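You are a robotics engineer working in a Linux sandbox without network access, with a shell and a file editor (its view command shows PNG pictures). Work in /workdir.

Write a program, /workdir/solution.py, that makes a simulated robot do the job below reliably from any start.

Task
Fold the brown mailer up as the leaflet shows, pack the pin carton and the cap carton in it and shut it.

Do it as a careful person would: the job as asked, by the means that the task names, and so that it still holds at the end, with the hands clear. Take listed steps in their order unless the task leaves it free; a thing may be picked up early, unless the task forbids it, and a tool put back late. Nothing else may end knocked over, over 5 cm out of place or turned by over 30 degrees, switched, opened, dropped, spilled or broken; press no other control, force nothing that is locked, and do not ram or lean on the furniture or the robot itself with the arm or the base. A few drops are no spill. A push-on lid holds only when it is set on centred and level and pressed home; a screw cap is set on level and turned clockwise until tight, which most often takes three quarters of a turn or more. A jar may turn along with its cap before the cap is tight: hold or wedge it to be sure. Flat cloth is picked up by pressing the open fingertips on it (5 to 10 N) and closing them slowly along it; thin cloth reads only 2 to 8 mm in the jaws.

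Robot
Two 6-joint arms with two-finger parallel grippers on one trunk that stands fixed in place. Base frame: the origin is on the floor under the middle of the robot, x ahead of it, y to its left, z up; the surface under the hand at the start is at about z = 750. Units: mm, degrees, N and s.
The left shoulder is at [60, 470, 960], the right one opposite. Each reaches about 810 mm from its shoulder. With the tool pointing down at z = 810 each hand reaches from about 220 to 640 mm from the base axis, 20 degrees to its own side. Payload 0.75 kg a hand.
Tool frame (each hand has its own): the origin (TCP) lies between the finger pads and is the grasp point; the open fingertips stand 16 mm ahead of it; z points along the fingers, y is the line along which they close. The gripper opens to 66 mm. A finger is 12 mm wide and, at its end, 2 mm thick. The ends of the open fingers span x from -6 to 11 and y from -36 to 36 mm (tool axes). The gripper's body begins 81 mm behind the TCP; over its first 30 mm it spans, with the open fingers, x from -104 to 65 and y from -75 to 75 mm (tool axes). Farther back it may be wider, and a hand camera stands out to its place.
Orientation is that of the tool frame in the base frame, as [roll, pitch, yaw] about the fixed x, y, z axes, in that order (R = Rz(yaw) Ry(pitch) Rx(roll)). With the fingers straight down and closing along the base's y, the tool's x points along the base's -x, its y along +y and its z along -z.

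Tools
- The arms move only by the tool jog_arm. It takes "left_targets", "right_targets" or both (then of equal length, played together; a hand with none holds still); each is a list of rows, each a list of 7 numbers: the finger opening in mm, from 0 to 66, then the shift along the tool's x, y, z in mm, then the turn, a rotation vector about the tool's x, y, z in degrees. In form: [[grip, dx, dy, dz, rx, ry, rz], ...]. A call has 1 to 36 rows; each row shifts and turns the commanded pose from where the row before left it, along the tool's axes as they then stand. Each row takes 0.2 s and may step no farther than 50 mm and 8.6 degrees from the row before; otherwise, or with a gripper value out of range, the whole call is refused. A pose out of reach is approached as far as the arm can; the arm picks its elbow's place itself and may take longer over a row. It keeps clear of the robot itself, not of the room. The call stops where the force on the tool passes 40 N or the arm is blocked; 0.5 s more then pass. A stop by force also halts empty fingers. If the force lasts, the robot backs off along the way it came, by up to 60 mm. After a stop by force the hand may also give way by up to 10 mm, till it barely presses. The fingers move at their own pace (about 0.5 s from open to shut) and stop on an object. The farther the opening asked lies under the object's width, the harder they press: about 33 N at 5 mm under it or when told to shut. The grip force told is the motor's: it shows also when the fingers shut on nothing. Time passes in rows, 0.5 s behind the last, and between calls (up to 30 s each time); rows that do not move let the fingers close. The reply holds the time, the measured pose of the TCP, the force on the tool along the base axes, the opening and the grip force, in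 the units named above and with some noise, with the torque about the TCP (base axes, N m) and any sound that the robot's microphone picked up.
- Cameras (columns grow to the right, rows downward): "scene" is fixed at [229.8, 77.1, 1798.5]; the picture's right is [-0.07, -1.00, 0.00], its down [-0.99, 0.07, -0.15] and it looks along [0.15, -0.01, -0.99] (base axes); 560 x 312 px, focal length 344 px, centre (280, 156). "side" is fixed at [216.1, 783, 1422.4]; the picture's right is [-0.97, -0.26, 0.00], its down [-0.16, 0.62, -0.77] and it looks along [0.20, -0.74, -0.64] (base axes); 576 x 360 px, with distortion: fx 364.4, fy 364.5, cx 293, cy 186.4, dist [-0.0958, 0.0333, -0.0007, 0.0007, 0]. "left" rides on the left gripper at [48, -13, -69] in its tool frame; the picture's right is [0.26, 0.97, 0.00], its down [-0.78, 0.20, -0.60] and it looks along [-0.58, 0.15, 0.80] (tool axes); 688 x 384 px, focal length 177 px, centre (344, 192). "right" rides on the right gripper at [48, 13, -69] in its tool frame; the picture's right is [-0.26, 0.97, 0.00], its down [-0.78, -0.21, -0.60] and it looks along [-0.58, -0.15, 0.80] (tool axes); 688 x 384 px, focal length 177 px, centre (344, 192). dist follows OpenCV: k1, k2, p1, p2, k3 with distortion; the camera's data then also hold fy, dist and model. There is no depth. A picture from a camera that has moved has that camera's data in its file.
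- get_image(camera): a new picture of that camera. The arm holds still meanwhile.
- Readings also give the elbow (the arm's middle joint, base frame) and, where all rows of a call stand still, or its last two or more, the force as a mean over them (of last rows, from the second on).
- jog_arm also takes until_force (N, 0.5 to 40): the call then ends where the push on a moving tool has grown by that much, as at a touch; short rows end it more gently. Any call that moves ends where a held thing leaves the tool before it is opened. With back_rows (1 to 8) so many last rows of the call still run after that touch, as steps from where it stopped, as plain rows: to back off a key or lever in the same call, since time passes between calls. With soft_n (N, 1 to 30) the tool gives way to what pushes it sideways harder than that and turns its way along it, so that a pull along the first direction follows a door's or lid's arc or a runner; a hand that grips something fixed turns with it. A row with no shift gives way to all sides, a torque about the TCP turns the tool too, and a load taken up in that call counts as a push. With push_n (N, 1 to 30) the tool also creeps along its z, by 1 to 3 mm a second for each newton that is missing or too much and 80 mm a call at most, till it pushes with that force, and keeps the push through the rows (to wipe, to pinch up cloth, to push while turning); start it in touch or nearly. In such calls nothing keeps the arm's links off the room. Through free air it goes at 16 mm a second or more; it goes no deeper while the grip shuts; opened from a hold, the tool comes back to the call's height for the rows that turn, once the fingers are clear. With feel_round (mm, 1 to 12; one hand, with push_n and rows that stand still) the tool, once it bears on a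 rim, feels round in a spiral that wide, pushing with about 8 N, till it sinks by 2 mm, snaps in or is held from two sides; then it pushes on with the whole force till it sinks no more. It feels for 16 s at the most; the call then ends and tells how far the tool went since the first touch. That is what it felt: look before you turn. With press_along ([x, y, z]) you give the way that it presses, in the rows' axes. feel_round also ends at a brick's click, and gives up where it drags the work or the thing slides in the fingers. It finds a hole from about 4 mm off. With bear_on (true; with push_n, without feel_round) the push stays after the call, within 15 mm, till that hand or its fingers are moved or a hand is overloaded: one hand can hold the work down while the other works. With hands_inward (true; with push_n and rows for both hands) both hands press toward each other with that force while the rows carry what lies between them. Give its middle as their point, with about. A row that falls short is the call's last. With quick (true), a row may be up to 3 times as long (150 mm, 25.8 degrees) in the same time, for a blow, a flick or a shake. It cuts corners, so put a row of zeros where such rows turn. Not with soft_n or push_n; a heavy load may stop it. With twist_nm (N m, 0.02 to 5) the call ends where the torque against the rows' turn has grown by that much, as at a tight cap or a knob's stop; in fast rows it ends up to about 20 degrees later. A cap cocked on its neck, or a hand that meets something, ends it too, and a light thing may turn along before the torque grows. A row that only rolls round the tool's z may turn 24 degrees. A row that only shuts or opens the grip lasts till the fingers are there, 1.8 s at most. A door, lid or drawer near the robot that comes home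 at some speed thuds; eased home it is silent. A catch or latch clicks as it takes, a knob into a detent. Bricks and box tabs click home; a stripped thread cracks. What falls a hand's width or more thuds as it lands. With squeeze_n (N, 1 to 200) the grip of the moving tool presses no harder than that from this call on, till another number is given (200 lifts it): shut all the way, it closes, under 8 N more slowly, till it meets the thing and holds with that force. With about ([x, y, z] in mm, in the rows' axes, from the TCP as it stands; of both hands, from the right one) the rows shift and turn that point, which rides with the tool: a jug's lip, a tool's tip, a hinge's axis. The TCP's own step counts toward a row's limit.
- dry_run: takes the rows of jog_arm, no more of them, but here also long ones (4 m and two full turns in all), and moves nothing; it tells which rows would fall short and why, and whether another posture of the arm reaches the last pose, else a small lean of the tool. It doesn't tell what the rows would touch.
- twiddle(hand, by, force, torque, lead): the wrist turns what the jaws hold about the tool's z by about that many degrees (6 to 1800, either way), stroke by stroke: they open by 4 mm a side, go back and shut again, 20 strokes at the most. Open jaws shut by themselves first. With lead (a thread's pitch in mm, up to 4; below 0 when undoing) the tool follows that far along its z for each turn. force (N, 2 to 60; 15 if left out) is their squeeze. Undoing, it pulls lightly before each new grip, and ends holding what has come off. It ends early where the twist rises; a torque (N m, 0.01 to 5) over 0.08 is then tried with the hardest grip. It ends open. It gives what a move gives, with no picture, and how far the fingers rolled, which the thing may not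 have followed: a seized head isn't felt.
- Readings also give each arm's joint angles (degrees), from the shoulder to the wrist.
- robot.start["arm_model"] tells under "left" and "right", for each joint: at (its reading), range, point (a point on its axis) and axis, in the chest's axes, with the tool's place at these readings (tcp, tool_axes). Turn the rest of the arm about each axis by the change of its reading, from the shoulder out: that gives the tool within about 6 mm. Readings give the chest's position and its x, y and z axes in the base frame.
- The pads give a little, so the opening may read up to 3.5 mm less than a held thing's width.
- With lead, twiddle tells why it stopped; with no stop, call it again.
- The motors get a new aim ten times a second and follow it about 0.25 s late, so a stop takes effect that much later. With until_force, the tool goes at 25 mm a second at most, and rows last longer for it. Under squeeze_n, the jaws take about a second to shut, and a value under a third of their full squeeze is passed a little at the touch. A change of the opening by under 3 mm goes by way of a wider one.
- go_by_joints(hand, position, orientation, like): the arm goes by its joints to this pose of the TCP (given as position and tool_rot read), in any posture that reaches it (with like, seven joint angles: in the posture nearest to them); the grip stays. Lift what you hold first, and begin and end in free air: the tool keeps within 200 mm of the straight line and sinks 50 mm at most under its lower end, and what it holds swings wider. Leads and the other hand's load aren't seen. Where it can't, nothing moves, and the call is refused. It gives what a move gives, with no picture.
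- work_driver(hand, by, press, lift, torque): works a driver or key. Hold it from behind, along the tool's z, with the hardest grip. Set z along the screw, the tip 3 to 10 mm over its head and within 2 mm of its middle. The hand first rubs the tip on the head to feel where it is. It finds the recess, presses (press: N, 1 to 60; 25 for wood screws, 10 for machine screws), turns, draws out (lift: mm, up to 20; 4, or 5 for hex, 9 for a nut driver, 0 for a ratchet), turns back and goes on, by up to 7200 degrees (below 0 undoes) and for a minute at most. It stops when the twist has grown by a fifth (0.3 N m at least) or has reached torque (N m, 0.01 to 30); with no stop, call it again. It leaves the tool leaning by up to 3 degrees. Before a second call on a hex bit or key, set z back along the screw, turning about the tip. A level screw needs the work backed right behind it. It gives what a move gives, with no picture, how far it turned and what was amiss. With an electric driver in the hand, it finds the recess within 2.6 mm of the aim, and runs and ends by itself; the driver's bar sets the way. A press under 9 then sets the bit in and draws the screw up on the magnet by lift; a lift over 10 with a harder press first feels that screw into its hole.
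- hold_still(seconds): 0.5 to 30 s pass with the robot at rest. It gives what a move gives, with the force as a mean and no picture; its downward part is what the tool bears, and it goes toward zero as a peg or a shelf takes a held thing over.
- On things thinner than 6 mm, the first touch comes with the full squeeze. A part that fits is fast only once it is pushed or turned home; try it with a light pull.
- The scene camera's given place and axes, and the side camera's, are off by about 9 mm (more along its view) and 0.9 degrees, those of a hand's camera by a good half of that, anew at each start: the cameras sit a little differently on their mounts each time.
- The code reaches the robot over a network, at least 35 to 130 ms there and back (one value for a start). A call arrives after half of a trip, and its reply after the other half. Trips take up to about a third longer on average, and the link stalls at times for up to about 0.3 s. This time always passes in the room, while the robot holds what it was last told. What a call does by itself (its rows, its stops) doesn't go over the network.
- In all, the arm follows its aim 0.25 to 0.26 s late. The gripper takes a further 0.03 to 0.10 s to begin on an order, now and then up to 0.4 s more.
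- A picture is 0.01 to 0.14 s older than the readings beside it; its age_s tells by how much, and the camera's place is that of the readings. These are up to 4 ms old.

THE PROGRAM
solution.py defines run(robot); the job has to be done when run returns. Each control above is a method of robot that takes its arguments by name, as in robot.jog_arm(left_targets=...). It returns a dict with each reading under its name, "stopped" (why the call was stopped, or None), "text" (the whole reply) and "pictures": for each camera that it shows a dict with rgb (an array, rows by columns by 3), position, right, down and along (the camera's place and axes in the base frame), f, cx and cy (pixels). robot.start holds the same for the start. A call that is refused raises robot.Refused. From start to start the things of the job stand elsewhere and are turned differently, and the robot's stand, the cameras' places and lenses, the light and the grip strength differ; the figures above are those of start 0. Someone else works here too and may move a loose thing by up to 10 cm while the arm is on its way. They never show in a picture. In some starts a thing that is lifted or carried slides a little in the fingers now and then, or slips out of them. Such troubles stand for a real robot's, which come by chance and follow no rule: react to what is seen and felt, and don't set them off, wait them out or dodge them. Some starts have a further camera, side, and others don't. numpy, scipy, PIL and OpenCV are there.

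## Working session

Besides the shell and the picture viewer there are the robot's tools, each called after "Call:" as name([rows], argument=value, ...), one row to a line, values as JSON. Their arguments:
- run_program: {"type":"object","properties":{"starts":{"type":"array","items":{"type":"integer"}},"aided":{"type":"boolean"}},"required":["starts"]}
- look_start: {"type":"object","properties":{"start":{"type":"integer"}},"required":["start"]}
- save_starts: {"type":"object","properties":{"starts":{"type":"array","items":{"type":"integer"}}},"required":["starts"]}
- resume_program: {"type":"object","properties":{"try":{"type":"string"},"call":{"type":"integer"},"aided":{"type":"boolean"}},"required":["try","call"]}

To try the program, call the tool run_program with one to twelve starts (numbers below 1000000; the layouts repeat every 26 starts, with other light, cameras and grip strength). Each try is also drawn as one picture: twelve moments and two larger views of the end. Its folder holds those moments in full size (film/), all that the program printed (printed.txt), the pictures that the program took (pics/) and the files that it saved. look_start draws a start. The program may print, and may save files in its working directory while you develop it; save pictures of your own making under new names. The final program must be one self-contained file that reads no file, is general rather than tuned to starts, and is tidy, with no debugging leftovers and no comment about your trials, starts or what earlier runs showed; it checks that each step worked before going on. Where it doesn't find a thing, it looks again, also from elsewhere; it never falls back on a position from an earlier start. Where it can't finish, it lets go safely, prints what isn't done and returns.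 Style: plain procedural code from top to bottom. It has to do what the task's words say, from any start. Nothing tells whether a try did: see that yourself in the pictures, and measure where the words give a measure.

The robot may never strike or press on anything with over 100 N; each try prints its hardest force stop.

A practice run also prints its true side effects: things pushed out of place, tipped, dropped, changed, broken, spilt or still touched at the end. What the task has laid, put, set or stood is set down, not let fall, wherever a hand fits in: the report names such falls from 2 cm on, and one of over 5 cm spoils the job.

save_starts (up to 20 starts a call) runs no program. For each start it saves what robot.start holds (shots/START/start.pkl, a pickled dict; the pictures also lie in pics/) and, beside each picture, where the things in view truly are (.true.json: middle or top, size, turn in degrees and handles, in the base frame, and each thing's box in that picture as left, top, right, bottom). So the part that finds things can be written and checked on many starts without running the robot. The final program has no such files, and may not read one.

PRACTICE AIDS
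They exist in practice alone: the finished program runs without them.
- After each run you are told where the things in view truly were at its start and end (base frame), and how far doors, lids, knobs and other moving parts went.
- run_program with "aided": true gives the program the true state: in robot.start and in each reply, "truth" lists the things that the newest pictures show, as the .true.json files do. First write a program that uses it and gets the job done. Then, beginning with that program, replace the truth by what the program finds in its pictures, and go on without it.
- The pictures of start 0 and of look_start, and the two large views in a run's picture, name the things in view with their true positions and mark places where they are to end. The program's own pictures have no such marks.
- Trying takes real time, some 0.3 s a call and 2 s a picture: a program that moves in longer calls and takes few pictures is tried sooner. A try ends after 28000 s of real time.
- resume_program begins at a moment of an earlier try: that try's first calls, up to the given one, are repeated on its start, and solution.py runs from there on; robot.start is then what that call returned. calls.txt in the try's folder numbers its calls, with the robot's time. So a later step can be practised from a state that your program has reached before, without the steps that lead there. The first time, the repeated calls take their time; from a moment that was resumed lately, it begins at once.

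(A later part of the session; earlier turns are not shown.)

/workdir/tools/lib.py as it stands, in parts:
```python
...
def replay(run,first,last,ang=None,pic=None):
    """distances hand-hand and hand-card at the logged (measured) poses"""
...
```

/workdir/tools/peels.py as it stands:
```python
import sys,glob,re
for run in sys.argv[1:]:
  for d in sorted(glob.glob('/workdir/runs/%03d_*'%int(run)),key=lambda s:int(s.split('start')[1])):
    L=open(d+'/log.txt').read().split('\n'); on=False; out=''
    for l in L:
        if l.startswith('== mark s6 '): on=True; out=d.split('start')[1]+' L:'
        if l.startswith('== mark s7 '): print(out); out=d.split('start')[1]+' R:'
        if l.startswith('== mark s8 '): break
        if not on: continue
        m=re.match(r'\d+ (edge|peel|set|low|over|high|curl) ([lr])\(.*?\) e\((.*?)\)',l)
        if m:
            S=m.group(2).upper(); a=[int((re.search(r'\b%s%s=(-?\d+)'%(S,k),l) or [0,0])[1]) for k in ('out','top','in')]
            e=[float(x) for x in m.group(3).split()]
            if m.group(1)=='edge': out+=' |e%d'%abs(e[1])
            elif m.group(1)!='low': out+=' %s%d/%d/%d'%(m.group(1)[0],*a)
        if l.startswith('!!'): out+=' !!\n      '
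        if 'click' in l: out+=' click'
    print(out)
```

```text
truly, at the end (base frame, mm): brown mailer middle [386.0, 1.0, 751.0], turned -92.0 degrees; pin carton middle [386.0, 36.0, 761.0], turned 179.0 degrees; brown mailer inside top [390.0, 1.0, 753.0], turned -92.0 degrees; cap carton middle [381.0, -30.0, 762.0], turned -3.0 degrees; white plug middle [331.0, -533.0, 757.0], turned -90.0 degrees; green plug middle [295.0, -455.0, 757.0], turned -90.0 degrees; red plug middle [367.0, -455.0, 757.0], turned -90.0 degrees; blue plug middle [403.0, -535.0, 757.0], turned -90.0 degrees; black plug middle [439.0, -453.0, 757.0], turned -90.0 degrees; yellow plug middle [475.0, -535.0, 757.0], turned -90.0 degrees
truly, parts that move: brown mailer right back ear turns from 90 (shut) to 0 (open) degrees: 0 at the start, -34 to 141.9 on the way, 89.5 at the end; brown mailer right wall top turns from 90 (shut) to 0 (open) degrees: -0 at the start, -0.3 to 98.4 on the way, 92 at the end; brown mailer right inner wall turns from 90 (shut) to 0 (open) degrees: -0 at the start, -0.3 to 112 on the way, 87.3 at the end; brown mailer right outer wall turns from 90 (shut) to 0 (open) degrees: -0 at the start, -1.6 to 90.4 on the way, 89.5 at the end; brown mailer right lid wing turns from 90 (shut) to 0 (open) degrees: 0 at the start, -10.4 to 144.2 on the way, 89 at the end; brown mailer right front ear turns from 90 (shut) to 0 (open) degrees: -0 at the start, -9.8 to 145.9 on the way, 89.4 at the end; brown mailer back wall turns from 90 (shut) to 0 (open) degrees: -0 at the start, -0.1 to 149.7 on the way, 91.3 at the end; brown mailer lid turns from 90 (shut) to 0 (open) degrees: -0 at the start, -1.3 to 91.4 on the way, 91.4 at the end
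SUMMARY step 13 t 1166.1 real 1749  [1 1 1 y0]

start 64: the program ran to its end; ended at 1205 s after 468 calls; force stops 0; side effects: none; picture: runs/077_start64/film.png
truly, at the start (base frame, mm): brown mailer middle [326.0, -7.0, 751.0], turned -70.0 degrees; pin carton middle [315.0, 318.0, 758.0], turned 84.0 degrees; brown mailer inside top [330.0, -5.0, 753.0], turned -70.0 degrees; cap carton middle [348.0, -275.0, 759.0], turned 25.0 degrees; brown mailer right outer wall middle [366.0, -118.0, 751.0], turned to -0.0 degrees (shut 90.0, open 0.0); brown mailer right front ear middle [288.0, -135.0, 751.0], turned to -0.0 degrees (shut 90.0, open 0.0); brown mailer right wall top middle [377.0, -149.0, 751.0], turned to -0.0 degrees (shut 90.0, open 0.0); brown mailer right inner wall middle [388.0, -179.0, 751.0], turned to -0.0 degrees (shut 90.0, open 0.0); brown mailer right back ear middle [437.0, -81.0, 751.0], turned to 0.0 degrees (shut 90.0, open 0.0); brown mailer left back ear middle [364.0, 121.0, 751.0], turned to 0.0 degrees (shut 90.0, open 0.0); brown mailer front wall middle [250.0, -34.0, 751.0], turned to 0.0 degrees (shut 90.0, open 0.0); brown mailer left outer wall middle [286.0, 104.0, 751.0], turned to -0.0 degrees (shut 90.0, open 0.0); brown mailer left wall top middle [275.0, 135.0, 751.0], turned to -0.0 degrees (shut 90.0, open 0.0); brown mailer left inner wall middle [264.0, 165.0, 751.0], turned to -0.0 degrees (shut 90.0, open 0.0); brown mailer back wall middle [402.0, 21.0, 751.0], turned to -0.0 degrees (shut 90.0, open 0.0); brown mailer left lid wing middle [444.0, 140.0, 751.0], turned to 0.0 degrees (shut 90.0, open 0.0)
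truly, at the end (base frame, mm): brown mailer middle [388.0, 8.0, 751.0], turned -92.0 degrees; pin carton middle [389.0, 37.0, 761.0], turned -1.0 degrees; brown mailer inside top [392.0, 8.0, 753.0], turned -92.0 degrees; cap carton middle [387.0, -27.0, 762.0], turned -2.0 degrees; green plug middle [295.0, -555.0, 757.0], turned -90.0 degrees; red plug middle [367.0, -555.0, 757.0], turned -90.0 degrees; white plug middle [331.0, -633.0, 757.0], turned -90.0 degrees; black plug middle [439.0, -553.0, 757.0], turned -90.0 degrees; blue plug middle [403.0, -635.0, 757.0], turned -90.0 degrees; yellow plug middle [475.0, -635.0, 757.0], turned -90.0 degrees
truly, parts that move: brown mailer right outer wall turns from 90 (shut) to 0 (open) degrees: -0 at the start, -1.5 to 90.4 on the way, 89.5 at the end; brown mailer right front ear turns from 90 (shut) to 0 (open) degrees: -0 at the start, -14.2 to 147.1 on the way, 89.4 at the end; brown mailer right wall top turns from 90 (shut) to 0 (open) degrees: -0 at the start, -0.6 to 98.3 on the way, 92.2 at the end; brown mailer right inner wall turns from 90 (shut) to 0 (open) degrees: -0 at the start, -0.3 to 112.7 on the way, 87.1 at the end; brown mailer right back ear turns from 90 (shut) to 0 (open) degrees: 0 at the start, -34.3 to 147 on the way, 89.5 at the end; brown mailer left back ear turns from 90 (shut) to 0 (open) degrees: 0 at the start, -34.3 to 143.2 on the way, 89.5 at the end; brown mailer front wall turns from 90 (shut) to 0 (open) degrees: 0 at the start, 0 to 141.6 on the way, 84.4 at the end; brown mailer left outer wall turns from 90 (shut) to 0 (open) degrees: -0 at the start, -0.1 to 90.4 on the way, 89.5 at the end
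SUMMARY step 13 t 1205.0 real 1693  [-1 0 1 y0]

start 65: the program ran to its end; ended at 1287 s after 508 calls; force stops 0; side effects: none; picture: runs/077_start65/film.png
truly, at the start (base frame, mm): brown mailer middle [347.0, -62.0, 751.0], turned -83.0 degrees; pin carton middle [370.0, 231.0, 758.0], turned 174.0 degrees; brown mailer inside top [351.0, -61.0, 753.0], turned -83.0 degrees; cap carton middle [527.0, -260.0, 759.0], turned -106.0 degrees; brown mailer right inner wall middle [370.0, -243.0, 751.0], turned to -0.0 degrees (shut 90.0, open 0.0); brown mailer right wall top middle [366.0, -211.0, 751.0], turned to -0.0 degrees (shut 90.0, open 0.0); brown mailer right outer wall middle [362.0, -179.0, 751.0], turned to -0.0 degrees (shut 90.0, open 0.0); brown mailer right front ear middle [282.0, -178.0, 751.0], turned to -0.0 degrees (shut 90.0, open 0.0); brown mailer left front ear middle [254.0, 35.0, 751.0], turned to -0.0 degrees (shut 90.0, open 0.0); brown mailer left outer wall middle [332.0, 55.0, 751.0], turned to -0.0 degrees (shut 90.0, open 0.0); brown mailer left wall top middle [328.0, 88.0, 751.0], turned to -0.0 degrees (shut 90.0, open 0.0); brown mailer left inner wall middle [324.0, 120.0, 751.0], turned to -0.0 degrees (shut 90.0, open 0.0); brown mailer right back ear middle [440.0, -158.0, 751.0], turned to 0.0 degrees (shut 90.0, open 0.0); brown mailer left back ear middle [412.0, 55.0, 751.0], turned to 0.0 degrees (shut 90.0, open 0.0); brown mailer front wall middle [267.0, -72.0, 751.0], turned to 0.0 degrees (shut 90.0, open 0.0); brown mailer right lid wing middle [519.0, -139.0, 751.0], turned to 0.0 degrees (shut 90.0, open 0.0)
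truly, at the end (base frame, mm): brown mailer middle [392.0, 3.0, 751.0], turned -88.0 degrees; pin carton middle [391.0, 34.0, 761.0], turned 1.0 degrees; brown mailer inside top [396.0, 3.0, 753.0], turned -88.0 degrees; cap carton middle [392.0, -29.0, 762.0], turned 1.0 degrees; green plug middle [345.0, -605.0, 757.0], turned -90.0 degrees; red plug middle [417.0, -605.0, 757.0], turned -90.0 degrees; white plug middle [381.0, -683.0, 757.0], turned -90.0 degrees; black plug middle [489.0, -603.0, 757.0], turned -90.0 degrees; blue plug middle [453.0, -685.0, 757.0], turned -90.0 degrees; yellow plug middle [525.0, -685.0, 757.0], turned -90.0 degrees
truly, parts that move: brown mailer right inner wall turns from 90 (shut) to 0 (open) degrees: -0 at the start, -0.4 to 112.9 on the way, 87.6 at the end; brown mailer right wall top turns from 90 (shut) to 0 (open) degrees: -0 at the start, -0.7 to 98.8 on the way, 91.7 at the end; brown mailer right outer wall turns from 90 (shut) to 0 (open) degrees: -0 at the start, -1.6 to 90.4 on the way, 89.5 at the end; brown mailer right front ear turns from 90 (shut) to 0 (open) degrees: -0 at the start, -13 to 147.3 on the way, 89.4 at the end; brown mailer left front ear turns from 90 (shut) to 0 (open) degrees: -0 at the start, -13 to 145.1 on the way, 89.4 at the end; brown mailer left outer wall turns from 90 (shut) to 0 (open) degrees: -0 at the start, -0.1 to 90.4 on the way, 89.5 at the end; brown mailer left wall top turns from 90 (shut) to 0 (open) degrees: -0 at the start, -0.1 to 98.4 on the way, 88.1 at the end; brown mailer left inner wall turns from 90 (shut) to 0 (open) degrees: -0 at the start, -0.1 to 113.5 on the way, 91.1 at the end
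SUMMARY step 13 t 1286.6 real 1772 ['13:it does not stay shut', '13:it does not stay shut', '13:it does not stay shut'] [-2 3 1 y0]

start 66: the program ran to its end; ended at 1275 s after 501 calls; force stops 0; side effects: none; picture: runs/077_start66/film.png
truly, at the start (base frame, mm): brown mailer middle [397.0, -9.0, 751.0], turned -119.0 degrees; pin carton middle [347.0, 316.0, 758.0], turned 53.0 degrees; brown mailer inside top [400.0, -11.0, 753.0], turned -119.0 degrees; cap carton middle [416.0, -238.0, 759.0], turned -90.0 degrees; brown mailer left front ear middle [379.0, 123.0, 751.0], turned to -0.0 degrees (shut 90.0, open 0.0); brown mailer left wall top middle [470.0, 123.0, 751.0], turned to -0.0 degrees (shut 90.0, open 0.0); brown mailer left inner wall middle [485.0, 151.0, 751.0], turned to -0.0 degrees (shut 90.0, open 0.0); brown mailer left outer wall middle [454.0, 94.0, 751.0], turned to -0.0 degrees (shut 90.0, open 0.0); brown mailer front wall middle [326.0, 30.0, 751.0], turned to 0.0 degrees (shut 90.0, open 0.0); brown mailer right wall top middle [324.0, -141.0, 751.0], turned to -0.0 degrees (shut 90.0, open 0.0); brown mailer right outer wall middle [340.0, -112.0, 751.0], turned to -0.0 degrees (shut 90.0, open 0.0); brown mailer right inner wall middle [308.0, -169.0, 751.0], turned to -0.0 degrees (shut 90.0, open 0.0); brown mailer right front ear middle [275.0, -65.0, 751.0], turned to -0.0 degrees (shut 90.0, open 0.0); brown mailer left back ear middle [519.0, 46.0, 751.0], turned to 0.0 degrees (shut 90.0, open 0.0); brown mailer right back ear middle [415.0, -142.0, 751.0], turned to 0.0 degrees (shut 90.0, open 0.0); brown mailer back wall middle [468.0, -48.0, 751.0], turned to -0.0 degrees (shut 90.0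, open 0.0)
truly, at the end (base frame, mm): brown mailer middle [376.0, 5.0, 751.0], turned -92.0 degrees; pin carton middle [381.0, 35.0, 761.0], turned -2.0 degrees; brown mailer inside top [380.0, 5.0, 753.0], turned -92.0 degrees; cap carton middle [373.0, -27.0, 762.0], turned -2.0 degrees; green plug middle [345.0, -555.0, 757.0], turned -90.0 degrees; red plug middle [417.0, -555.0, 757.0], turned -90.0 degrees; white plug middle [381.0, -633.0, 757.0], turned -90.0 degrees; blue plug middle [453.0, -635.0, 757.0], turned -90.0 degrees; black plug middle [489.0, -553.0, 757.0], turned -90.0 degrees; yellow plug middle [525.0, -635.0, 757.0], turned -90.0 degrees
truly, parts that move: brown mailer left front ear turns from 90 (shut) to 0 (open) degrees: -0 at the start, -6.7 to 143.4 on the way, 89.4 at the end; brown mailer left wall top turns from 90 (shut) to 0 (open) degrees: -0 at the start, -0 to 98.2 on the way, 92.8 at the end; brown mailer left inner wall turns from 90 (shut) to 0 (open) degrees: -0 at the start, -0.1 to 107.7 on the way, 86.5 at the end; brown mailer left outer wall turns from 90 (shut) to 0 (open) degrees: -0 at the start, -0.1 to 90.4 on the way, 89.5 at the end; brown mailer front wall turns from 90 (shut) to 0 (open) degrees: 0 at the start, 0 to 138 on the way, 86.4 at the end; brown mailer right wall top turns from 90 (shut) to 0 (open) degrees: -0 at the start, -0.6 to 98.7 on the way, 91.7 at the end; brown mailer right outer wall turns from 90 (shut) to 0 (open) degrees: -0 at the start, -1.7 to 90.4 on the way, 89.5 at the end; brown mailer right inner wall turns from 90 (shut) to 0 (open) degrees: -0 at the start, -0.4 to 109.6 on the way, 87.6 at the end
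SUMMARY step 13 t 1275.1 real 1804 ['5:the right back ear jams'] [-8 1 1 y0]

start 69: the program ran to its end; ended at 1205 s after 487 calls; force stops 0; side effects: none; picture: runs/077_start69/film.png
truly, at the start (base frame, mm): brown mailer middle [386.0, 21.0, 751.0], turned -124.0 degrees; pin carton middle [605.0, 187.0, 758.0], turned -85.0 degrees; brown mailer inside top [390.0, 19.0, 753.0], turned -124.0 degrees; cap carton middle [337.0, -223.0, 759.0], turned -166.0 degrees; brown mailer right inner wall middle [285.0, -131.0, 751.0], turned to -0.0 degrees (shut 90.0, open 0.0); brown mailer right wall top middle [303.0, -104.0, 751.0], turned to -0.0 degrees (shut 90.0, open 0.0); brown mailer right outer wall middle [321.0, -77.0, 751.0], turned to -0.0 degrees (shut 90.0, open 0.0); brown mailer right back ear middle [393.0, -112.0, 751.0], turned to 0.0 degrees (shut 90.0, open 0.0); brown mailer right front ear middle [261.0, -24.0, 751.0], turned to -0.0 degrees (shut 90.0, open 0.0); brown mailer right lid wing middle [466.0, -150.0, 751.0], turned to 0.0 degrees (shut 90.0, open 0.0); brown mailer back wall middle [454.0, -24.0, 751.0], turned to -0.0 degrees (shut 90.0, open 0.0); brown mailer lid middle [520.0, -68.0, 751.0], turned to -0.0 degrees (shut 90.0, open 0.0); brown mailer front wall middle [319.0, 66.0, 751.0], turned to 0.0 degrees (shut 90.0, open 0.0); brown mailer tuck flap middle [583.0, -110.0, 751.0], turned to -0.0 degrees (shut 90.0, open 0.0); brown mailer left back ear middle [512.0, 66.0, 751.0], turned to 0.0 degrees (shut 90.0, open 0.0); brown mailer left outer wall middle [452.0, 119.0, 751.0], turned to -0.0 degrees (shut 90.0, open 0.0)
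truly, at the end (base frame, mm): brown mailer middle [391.0, 6.0, 751.0], turned -89.0 degrees; pin carton middle [392.0, 40.0, 761.0], turned -180.0 degrees; brown mailer inside top [395.0, 6.0, 753.0], turned -89.0 degrees; cap carton middle [392.0, -26.0, 762.0], turned -180.0 degrees; green plug middle [345.0, -605.0, 757.0], turned -90.0 degrees; red plug middle [417.0, -605.0, 757.0], turned -90.0 degrees; white plug middle [381.0, -683.0, 757.0], turned -90.0 degrees; black plug middle [489.0, -603.0, 757.0], turned -90.0 degrees; blue plug middle [453.0, -685.0, 757.0], turned -90.0 degrees; yellow plug middle [525.0, -685.0, 757.0], turned -90.0 degrees
truly, parts that move: brown mailer right inner wall turns from 90 (shut) to 0 (open) degrees: -0 at the start, -0.4 to 114.8 on the way, 89.2 at the end; brown mailer right wall top turns from 90 (shut) to 0 (open) degrees: -0 at the start, -0.8 to 99.3 on the way, 90.1 at the end; brown mailer right outer wall turns from 90 (shut) to 0 (open) degrees: -0 at the start, -1.5 to 90.4 on the way, 89.5 at the end; brown mailer right back ear turns from 90 (shut) to 0 (open) degrees: 0 at the start, -41.5 to 144.7 on the way, 89.5 at the end; brown mailer right front ear turns from 90 (shut) to 0 (open) degrees: -0 at the start, -10 to 145.3 on the way, 89.4 at the end; brown mailer right lid wing turns from 90 (shut) to 0 (open) degrees: 0 at the start, -10 to 158.7 on the way, 90.2 at the end; brown mailer back wall turns from 90 (shut) to 0 (open) degrees: -0 at the start, -0.1 to 151.6 on the way, 91.3 at the end; brown mailer lid turns from 90 (shut) to 0 (open) degrees: -0 at the start, -5 to 91.4 on the way, 91.4 at the end
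SUMMARY step 13 t 1205.2 real 1726  [-4 7 1 y1]

start 70: the program ran to its end; ended at 1122 s after 441 calls; force stops 0; side effects: none; picture: runs/077_start70/film.png
truly, at the start (base frame, mm): brown mailer middle [378.0, 11.0, 751.0], turned -61.0 degrees; pin carton middle [554.0, 363.0, 758.0], turned 123.0 degrees; brown mailer inside top [381.0, 13.0, 753.0], turned -61.0 degrees; cap carton middle [473.0, -344.0, 759.0], turned 52.0 degrees; brown mailer right front ear middle [360.0, -122.0, 751.0], turned to -0.0 degrees (shut 90.0, open 0.0); brown mailer front wall middle [307.0, -28.0, 751.0], turned to 0.0 degrees (shut 90.0, open 0.0); brown mailer right outer wall middle [435.0, -92.0, 751.0], turned to -0.0 degrees (shut 90.0, open 0.0); brown mailer right wall top middle [451.0, -121.0, 751.0], turned to -0.0 degrees (shut 90.0, open 0.0); brown mailer right inner wall middle [466.0, -149.0, 751.0], turned to -0.0 degrees (shut 90.0, open 0.0); brown mailer left outer wall middle [320.0, 114.0, 751.0], turned to -0.0 degrees (shut 90.0, open 0.0); brown mailer left wall top middle [304.0, 143.0, 751.0], turned to -0.0 degrees (shut 90.0, open 0.0); brown mailer left inner wall middle [289.0, 171.0, 751.0], turned to -0.0 degrees (shut 90.0, open 0.0); brown mailer left back ear middle [395.0, 143.0, 751.0], turned to 0.0 degrees (shut 90.0, open 0.0); brown mailer left front ear middle [256.0, 66.0, 751.0], turned to -0.0 degrees (shut 90.0, open 0.0); brown mailer right back ear middle [499.0, -45.0, 751.0], turned to 0.0 degrees (shut 90.0, open 0.0); brown mailer left lid wing middle [470.0, 175.0, 751.0], turned to 0.0 degrees (shut 90.0, open 0.0)
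truly, at the end (base frame, mm): brown mailer middle [380.0, 1.0, 751.0], turned -91.0 degrees; pin carton middle [381.0, 35.0, 761.0], turned -2.0 degrees; brown mailer inside top [384.0, 1.0, 753.0], turned -91.0 degrees; cap carton middle [381.0, -31.0, 762.0], turned 178.0 degrees; green plug middle [345.0, -505.0, 757.0], turned -90.0 degrees; white plug middle [381.0, -583.0, 757.0], turned -90.0 degrees; red plug middle [417.0, -505.0, 757.0], turned -90.0 degrees; blue plug middle [453.0, -585.0, 757.0], turned -90.0 degrees; black plug middle [489.0, -503.0, 757.0], turned -90.0 degrees; yellow plug middle [525.0, -585.0, 757.0], turned -90.0 degrees
truly, parts that move: brown mailer right front ear turns from 90 (shut) to 0 (open) degrees: -0 at the start, -11.5 to 142.4 on the way, 89.4 at the end; brown mailer front wall turns from 90 (shut) to 0 (open) degrees: 0 at the start, 0 to 140.3 on the way, 87.7 at the end; brown mailer right outer wall turns from 90 (shut) to 0 (open) degrees: -0 at the start, -1.5 to 90.4 on the way, 89.5 at the end; brown mailer right wall top turns from 90 (shut) to 0 (open) degrees: -0 at the start, -0.3 to 98.5 on the way, 92 at the end; brown mailer right inner wall turns from 90 (shut) to 0 (open) degrees: -0 at the start, -0.3 to 112.3 on the way, 87.3 at the end; brown mailer left outer wall turns from 90 (shut) to 0 (open) degrees: -0 at the start, -0.1 to 90.4 on the way, 89.5 at the end; brown mailer left wall top turns from 90 (shut) to 0 (open) degrees: -0 at the start, -0.3 to 98.8 on the way, 91.6 at the end; brown mailer left inner wall turns from 90 (shut) to 0 (open) degrees: -0 at the start, -0.2 to 106.6 on the way, 87.7 at the end
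SUMMARY step 13 t 1122.1 real 1671  [-1 -2 1 y0]
```

```bash
cd /workdir; python3 tools/peels.py 77 | cut -c1-150
```

```text
48 L: !!
       |e2 p14/9/8 h17/11/10 s3/0/0 |e6 p16/7/7 h20/9/8 s5/0/0 o90/69/10 click
48 R: |e1 p0/14/22 s0/0/8 |e13 p13/8/15 h14/11/19 s0/0/8 o90/50/36 click
49 L: |e4 p14/9/8 h18/10/9 s4/0/0 |e12 p16/7/6 h20/8/8 s6/0/0 o90/68/9 click
49 R: |e2 p0/15/21 s0/0/6 |e13 p13/8/14 h15/11/18 s0/0/7 o89/49/36 click
52 L: !!
       |e4 p13/9/8 h16/12/11 s2/0/0 |e6 p14/7/6 h18/10/8 s4/0/0 o90/66/11 click
52 R: |e3 p0/14/20 s0/0/7 |e7 p11/8/15 h15/11/17 s0/0/6 o77/8/100 !!
       click |e16 p51/35/80 h51/35/80 s51/35/80 |e16 p51/35/80 h51/35/80 s51/35/80 o77/35/80 !!
       click |e16 p51/35/80 h51/35/80 s51/35/80 |e16 p51/35/80 h51/35/80 s51/35/80 o78/35/80 !!
       click |e15 p51/35/80 h51/35/80 s51/35/80 |e15 p51/35/80 h51/35/80 s51/35/80 o75/35/80 !!
       click |e14 p51/36/80 h51/36/80 s51/35/80 |e15 p51/35/80 h51/35/80 s51/35/80 o78/35/80 !!
       click |e13 p51/36/80 h51/36/80 s51/36/80 |e13 p51/36/80 h51/36/80 s51/36/80 o78/36/80 !!
       click
55 L: |e4 p14/9/8 h17/10/9 s2/0/0 |e10 p16/7/6 h19/9/8 s5/0/0 o90/69/9 click
55 R: |e3 p0/14/20 s0/0/6 |e13 p12/8/14 h15/11/16 s0/0/6 o90/49/29 click
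56 L: |e4 p15/10/9 h19/10/9 s4/0/0 |e15 p18/7/6 h21/9/8 s6/0/0 o89/71/11 click
56 R: |e1 p14/9/8 h18/11/10 s4/0/0 |e11 p18/7/6 h22/9/8 s6/0/0 o90/68/10 click
61 L: |e11 p15/9/8 h18/11/10 s4/0/0 |e14 p17/7/6 h18/10/9 s5/0/0 o90/67/12 click
61 R: |e12 p15/10/9 h16/12/11 s3/0/0 |e14 p18/7/6 h19/10/9 s5/0/0 o90/70/10 click
62 L: |e2 p15/11/10 h18/12/11 s4/0/0 |e15 p19/8/7 h22/9/8 s7/0/0 o90/71/11 click
62 R: |e4 p0/15/21 s0/2/7 |e13 p11/10/15 h14/12/17 s0/2/7 o90/60/21 click
64 L: |e3 p14/10/9 h18/12/11 s3/0/0 |e12 p17/8/7 h18/10/10 s5/0/0 o88/73/13 click
64 R: |e1 p0/15/21 s0/0/7 |e10 p12/8/15 h15/10/17 s0/0/7 o89/50/40 click
65 L: |e2 p13/9/8 h17/10/9 s3/0/0 |e9 p16/7/7 h18/11/10 s4/0/0 o89/69/15 click
65 R: |e1 p0/16/20 s0/2/6 |e12 p12/10/14 h14/13/17 s0/3/7 o90/62/20 click
66 L: |e1 p15/9/8 h18/10/10 s4/0/0 |e13 p18/7/6 h21/9/8 s6/0/0 o90/69/9 click
66 R: |e1 p15/10/9 h19/10/10 s4/0/0 |e14 p20/7/6 h22/8/8 s7/0/0 o90/69/10 click
69 L: |e4 p16/9/8 h16/12/12 s2/0/0 |e10 p16/8/7 h18/11/10 s4/0/0 o89/74/15 click
69 R: |e1 p14/9/8 h16/12/11 s2/0/0 |e13 p17/8/7 h21/9/8 s6/0/0 o90/74/9 click
70 L: |e2 p14/10/9 h19/10/9 s4/0/0 |e12 p18/7/6 h19/10/9 s5/0/0 o90/70/12 click
70 R: |e3 p13/9/8 h17/10/10 s2/0/0 |e6 p15/7/6 h18/9/8 s4/0/0 o90/68/11 click
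```

```bash
cd /workdir; for s in 48 52; do grep -B3 -A1 '^!! roll the left' runs/077_start$s/log.txt | cut -c1-150; done; python3 - <<'E'
exec(open('tools/lib.py').read())
import re
for s in (48,52):
    t=open('runs/077_start%d/log.txt'%s).read(); n=int(re.search(r'!! roll the left.*\n(\d+)',t).group(1))
    replay('77.%d'%s,n-3,n,pic=max(p for p in (int(f.split('/p')[-1].split('_')[0]) for f in glob.glob('runs/077_start%d/p*_*.pkl'%s)) if p<n))
E
echo; grep -hE '^[0-9]+ low r' runs/077_start{48,49,52,55,62,64,65,56,66}/log.txt | head -14 | sed -E 's/ L[a-z]+=-?[0-9]+//g' | cut -c1-120; echo; grep -hE ' seat|seated' runs/077_start55/log.txt | cut -c1-170; echo; grep -B3 -A1 '^!!' runs/077_start66/log.txt | cut -c1-150; echo; W=400 ./lg 77.65 12 13 zzz | sed -E 's/ [LR](be|fe|in|out|top)=-?[0-9]+//g' | cut -c1-190 | tail -22
```

```text
206 prop l(53 65 52) e(-0.4 -0.6 -0.1) F(5 -1 -1) [2 2 2 y0] Lbe=88 Lfe=83 Rbe=84 Rfe=84 b=93 f=90
208 back l(80 200 96) e(-0.1 -0.3 -2.5) F(4 -1 -1) [1 2 2 y1] Lbe=88 Lfe=83 Rbe=84 Rfe=84 b=89 f=89
212 down l(-28 222 -1) e(-2.2 2.3 -1.2) F(-4 5 11) [1 2 2 y1] Lbe=88 Lfe=83 Rbe=84 Rfe=84 b=89 f=89
!! roll the left side wall over: stopped in row 8 (left hand): the force on the tool passed its limit at 40 N (the readings are from after the stop); 
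213  [1 2 1 y1] Lbe=88 Lfe=83 Rbe=84 Rfe=84 b=88 f=89
234 prop l(54 67 53) e(0.6 0.6 0.7) F(1 -0 0) [-3 -1 3 y1 t2] Lbe=84 Lfe=84 Rbe=84 Rfe=84 b=93 f=90 lid=4
236 back l(80 200 97) e(0.3 0.0 -1.1) F(2 -0 -1) [-3 -1 2 y1] Lbe=84 Lfe=84 Rbe=84 Rfe=84 b=90 f=88 lid=4
240 down l(-28 223 0) e(-2.0 3.5 -0.2) F(-3 1 6) [-3 -1 2 y1] Lbe=84 Lfe=84 Rbe=84 Rfe=84 b=89 f=88 lid=4
!! roll the left side wall over: stopped in row 8 (left hand): the force on the tool passed its limit at 40 N (the readings are from after the stop); 
241  [-4 0 2 y2] Lbe=84 Lfe=84 Rbe=84 Rfe=84 b=89 f=89 lid=4
210 hh  | l (-29 191 48) F(-1 0 1)  | r (-52 -29 23) F(-1 -1 16) f+1/front wall 1, f-1/front wall 1
211 hh  | l (-27 192 24) F(-2 0 1)  | r (-52 -29 23) F(-1 -0 16) f+1/front wall 1, f-1/front wall 2
212 hh  | l (-28 193 16) F(-4 5 11)  | r (-52 -29 24) F(-1 0 17) f+1/front wall 0, f-1/front wall 2
213 hh  | l (-26 184 16) F(2 -2 2)  | r (-52 -29 24) F(-0 -1 1) f+1/front wall 1, f-1/front wall 2
238 hh  | l (-28 194 49) F(-0 0 -0)  | r (-53 -29 26) F(-2 1 17) f+1/front wall 2, f-1/front wall 1
239 hh  | l (-26 193 25) F(-1 1 -0)  | r (-53 -29 26) F(-1 0 17) f+1/front wall 2, f-1/front wall 1
240 hh  | l (-28 195 17) F(-3 1 6)  | r (-53 -29 26) F(-1 0 17) f+1/front wall 2, f-1/front wall 1
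241 hh  | l (-28 185 17) F(1 -2 0)  | r (-53 -28 26) F(0 -1 -0) f+1/front wall 2, f-1/front wall 0

310 low r(3 -207 1) e(3.3 -6.4 -1.2) F(-0 -4 1) [2 5 1 y-1] Rfe=84 Rin=8 b=88 f=89
286 low r(-1 -208 1) e(-0.5 -7.3 -1.6) F(-3 -4 0) [-1 6 2 y1] Rfe=82 Rin=6 b=87 f=89
343 low r(-1 -208 0) e(-1.5 -6.8 -2.1) F(-4 -3 -0) [-2 4 2 y0] Rfe=83 Rin=6 b=87 f=89 lid=4
401 low r(0 -204 2) e(0.2 -3.1 -0.8) F(0 0 0) [-3 4 2 y-1] Rfe=85 Rin=80 Rout=51 Rtop=35 b=87 f=89 lid=3
459 low r(-1 -203 2) e(-0.7 -1.7 -0.8) F(-0 -0 0) [-3 5 1 y-1] Rfe=85 Rin=80 Rout=51 Rtop=35 b=87 f=88 lid=3
517 low r(-0 -202 3) e(-0.4 -1.1 0.3) F(0 -0 -0) [-3 5 1 y-1] Rfe=85 Rin=80 Rout=51 Rtop=35 b=87 f=88 lid=3
575 low r(-0 -202 3) e(-0.1 -1.5 0.4) F(0 0 0) [-3 6 2 y-1] Rfe=85 Rin=80 Rout=51 Rtop=35 b=87 f=88 lid=3
635 low r(0 -202 3) e(0.3 -1.0 0.4) F(-2 0 0) [-3 5 2 y0] Rfe=85 Rin=80 Rout=51 Rtop=36 b=87 f=89 lid=3
312 low r(-0 -206 2) e(-0.3 -5.4 -0.7) F(-2 -5 2) [3 -2 2 y-1] Rfe=85 Rin=7 b=88 f=89
297 low r(-1 -203 3) e(-1.2 -2.2 0.8) F(-2 -2 1) [2 3 2 y-1] Rfe=86 Rin=7 Rtop=2 b=89 f=89 lid=1
293 low r(5 -209 3) e(4.7 -8.4 0.2) F(-3 -7 4) [-1 2 2 y-1] Rfe=86 Rin=7 b=88 f=90
296 low r(1 -206 3) e(0.5 -5.2 0.5) F(-2 -4 2) [-1 4 2 y-1] Rfe=86 Rin=7 Rtop=3 b=87 f=89
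297 low r(-1 -206 1) e(-1.3 -4.6 -2.0) F(-2 -3 0) [3 3 2 y0] Rfe=85 Rout=7 b=88 f=89
336 low r(-1 -206 0) e(-0.8 -5.3 -2.5) F(-3 -3 0) [-6 3 2 y0] Rfe=86 Rout=7 b=89 f=89 lid=3

277 seat l(-4 69 58) e(1.1 -0.6 0.8) F(3 -6 8) [2 -2 1 y-1] Lbe=89 Lfe=89 Lin=96 Lout=89 Ltop=83 Rbe=85 Rfe=85 b=88 f=89
279 seated [2 -2 2 y-1] Lbe=89 Lfe=89 Lin=96 Lout=90 Ltop=84 Rbe=85 Rfe=85 b=88 f=89
331 seat r(-4 -69 59) e(1.4 0.6 2.2) F(3 4 10) [3 -2 1 y-2] Lbe=89 Lfe=89 Lin=96 Lout=90 Ltop=84 Rbe=89 Rfe=89 Rin=95 Rout=90 Rtop=84 f=88
333 seated [3 -2 2 y-2] Lbe=89 Lfe=89 Lin=96 Lout=90 Ltop=84 Rbe=89 Rin=94 Rout=90 Rtop=85 b=88 f=88

183 38 r(44 -114 19) e(4.5 -1.9 0.2) F(2 1 -1) [-7 2 2 y0] Lbe=-15 Lfe=-1 Ltop=1 Rbe=26 Rfe=-1 b=93 f=84 lid=3
184 94 r(31 -93 21) e(5.2 -4.9 -0.9) F(-1 -3 1) [-7 2 2 y0] Lbe=-15 Lfe=-1 Ltop=1 Rbe=78 Rfe=-1 b=93 f=84 lid=3
185 150 r(49 -73 18) e(18.9 -18.0 1.1) F(-2 -12 5) [2 12 1 y7] Lbe=-15 Lfe=-1 Ltop=1 Rbe=96 Rfe=-1 b=93 f=84 lid=3
!! fold in the right ears: the right back ear jams
185  [2 12 1 y7] Lbe=-15 Lfe=-1 Ltop=1 Rbe=96 Rfe=-1 b=93 f=84 lid=3

460 LOC s+r (394.1 -0.5 1.7) sh0.93 {b=90 f=87 Lw=87 lid=83 Rw=90 tuck=91} [-2 4 1 y0] Llidw=91 Rlidw=91 b=91 f=86 lid=91 tuck=88
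!! shut the lid: it does not stay shut
460  [-2 4 1 y0] Llidw=91 Rlidw=91 b=91 f=86 lid=91 tuck=88
466 LOC s+r (394.2 -0.3 1.8) sh0.94 {b=90 f=87 Lw=87 lid=83 Rw=90 tuck=90} [-2 3 1 y0] Llidw=91 Rlidw=91 b=91 f=86 lid=91 tuck=88
468 82 r(-18 -15 68) e(-2.0 -0.9 -0.5) F(-2 -2 -0) [-2 3 1 y0] Llidw=91 Rlidw=91 b=91 f=86 lid=91 tuck=88
469 90 r(-20 -15 59) e(-3.9 -0.8 -2.0) F(-2 -3 2) [-2 3 1 y0] Llidw=91 Rlidw=91 b=91 f=86 lid=91 tuck=88
472 end [-2 3 1 y0] Llidw=91 Rlidw=91 b=91 f=86 lid=91 tuck=88
475 LOC s+r (394.2 -0.2 1.8) sh0.93 {b=90 f=87 Lw=87 lid=83 Rw=90 tuck=90} [-2 3 1 y0] Llidw=91 Rlidw=91 b=91 f=86 lid=91 tuck=88
!! shut the lid: it does not stay shut
475  [-2 3 1 y0] Llidw=91 Rlidw=91 b=91 f=86 lid=91 tuck=88
481 LOC s+r (394.2 -0.3 1.6) sh0.94 {b=90 f=87 Lw=87 lid=83 Rw=90 tuck=90} [-2 3 1 y0] Llidw=91 Rlidw=91 b=91 f=86 lid=91 tuck=88
483 82 r(-15 -15 69) e(1.0 -0.9 0.5) F(0 1 -1) [-2 3 1 y0] Llidw=91 Rlidw=91 b=91 f=86 lid=91 tuck=88
484 90 r(-20 -15 59) e(-3.5 -1.2 -2.2) F(-3 -6 2) [-2 3 1 y0] Llidw=91 Rlidw=91 b=91 f=86 lid=91 tuck=88
487 end [-2 3 1 y0] Llidw=91 Rlidw=91 b=91 f=86 lid=91 tuck=88
490 LOC s+r (394.2 -0.3 1.7) sh0.93 {b=90 f=87 Lw=87 lid=84 Rw=90 tuck=90} [-2 3 1 y0] Llidw=91 Rlidw=91 b=91 f=86 lid=91 tuck=88
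!! shut the lid: it does not stay shut
490  [-2 3 1 y0] Llidw=91 Rlidw=91 b=91 f=86 lid=91 tuck=88
496 LOC s+r (394.2 -0.3 1.9) sh0.92 {b=90 f=87 Lw=87 lid=83 Rw=90 tuck=90} [-2 3 1 y0] Llidw=91 Rlidw=91 b=91 f=86 lid=91 tuck=88
498 82 r(-17 -15 68) e(-0.8 -0.5 -0.1) F(1 1 0) [-2 3 1 y0] Llidw=91 Rlidw=91 b=91 f=86 lid=91 tuck=88
499 90 r(-19 -16 59) e(-2.8 -1.8 -2.2) F(-3 -3 4) [-2 3 1 y0] Llidw=91 Rlidw=91 b=91 f=86 lid=92 tuck=88
502 end [-2 3 1 y0] Llidw=91 Rlidw=91 b=91 f=86 lid=92 tuck=88
505 LOC s+r (394.4 -0.1 1.7) sh0.94 {b=90 f=87 Lw=87 lid=89 Rw=90 tuck=86} [-2 3 1 y0] Llidw=91 Rlidw=91 b=91 f=86 lid=92 tuck=88
```

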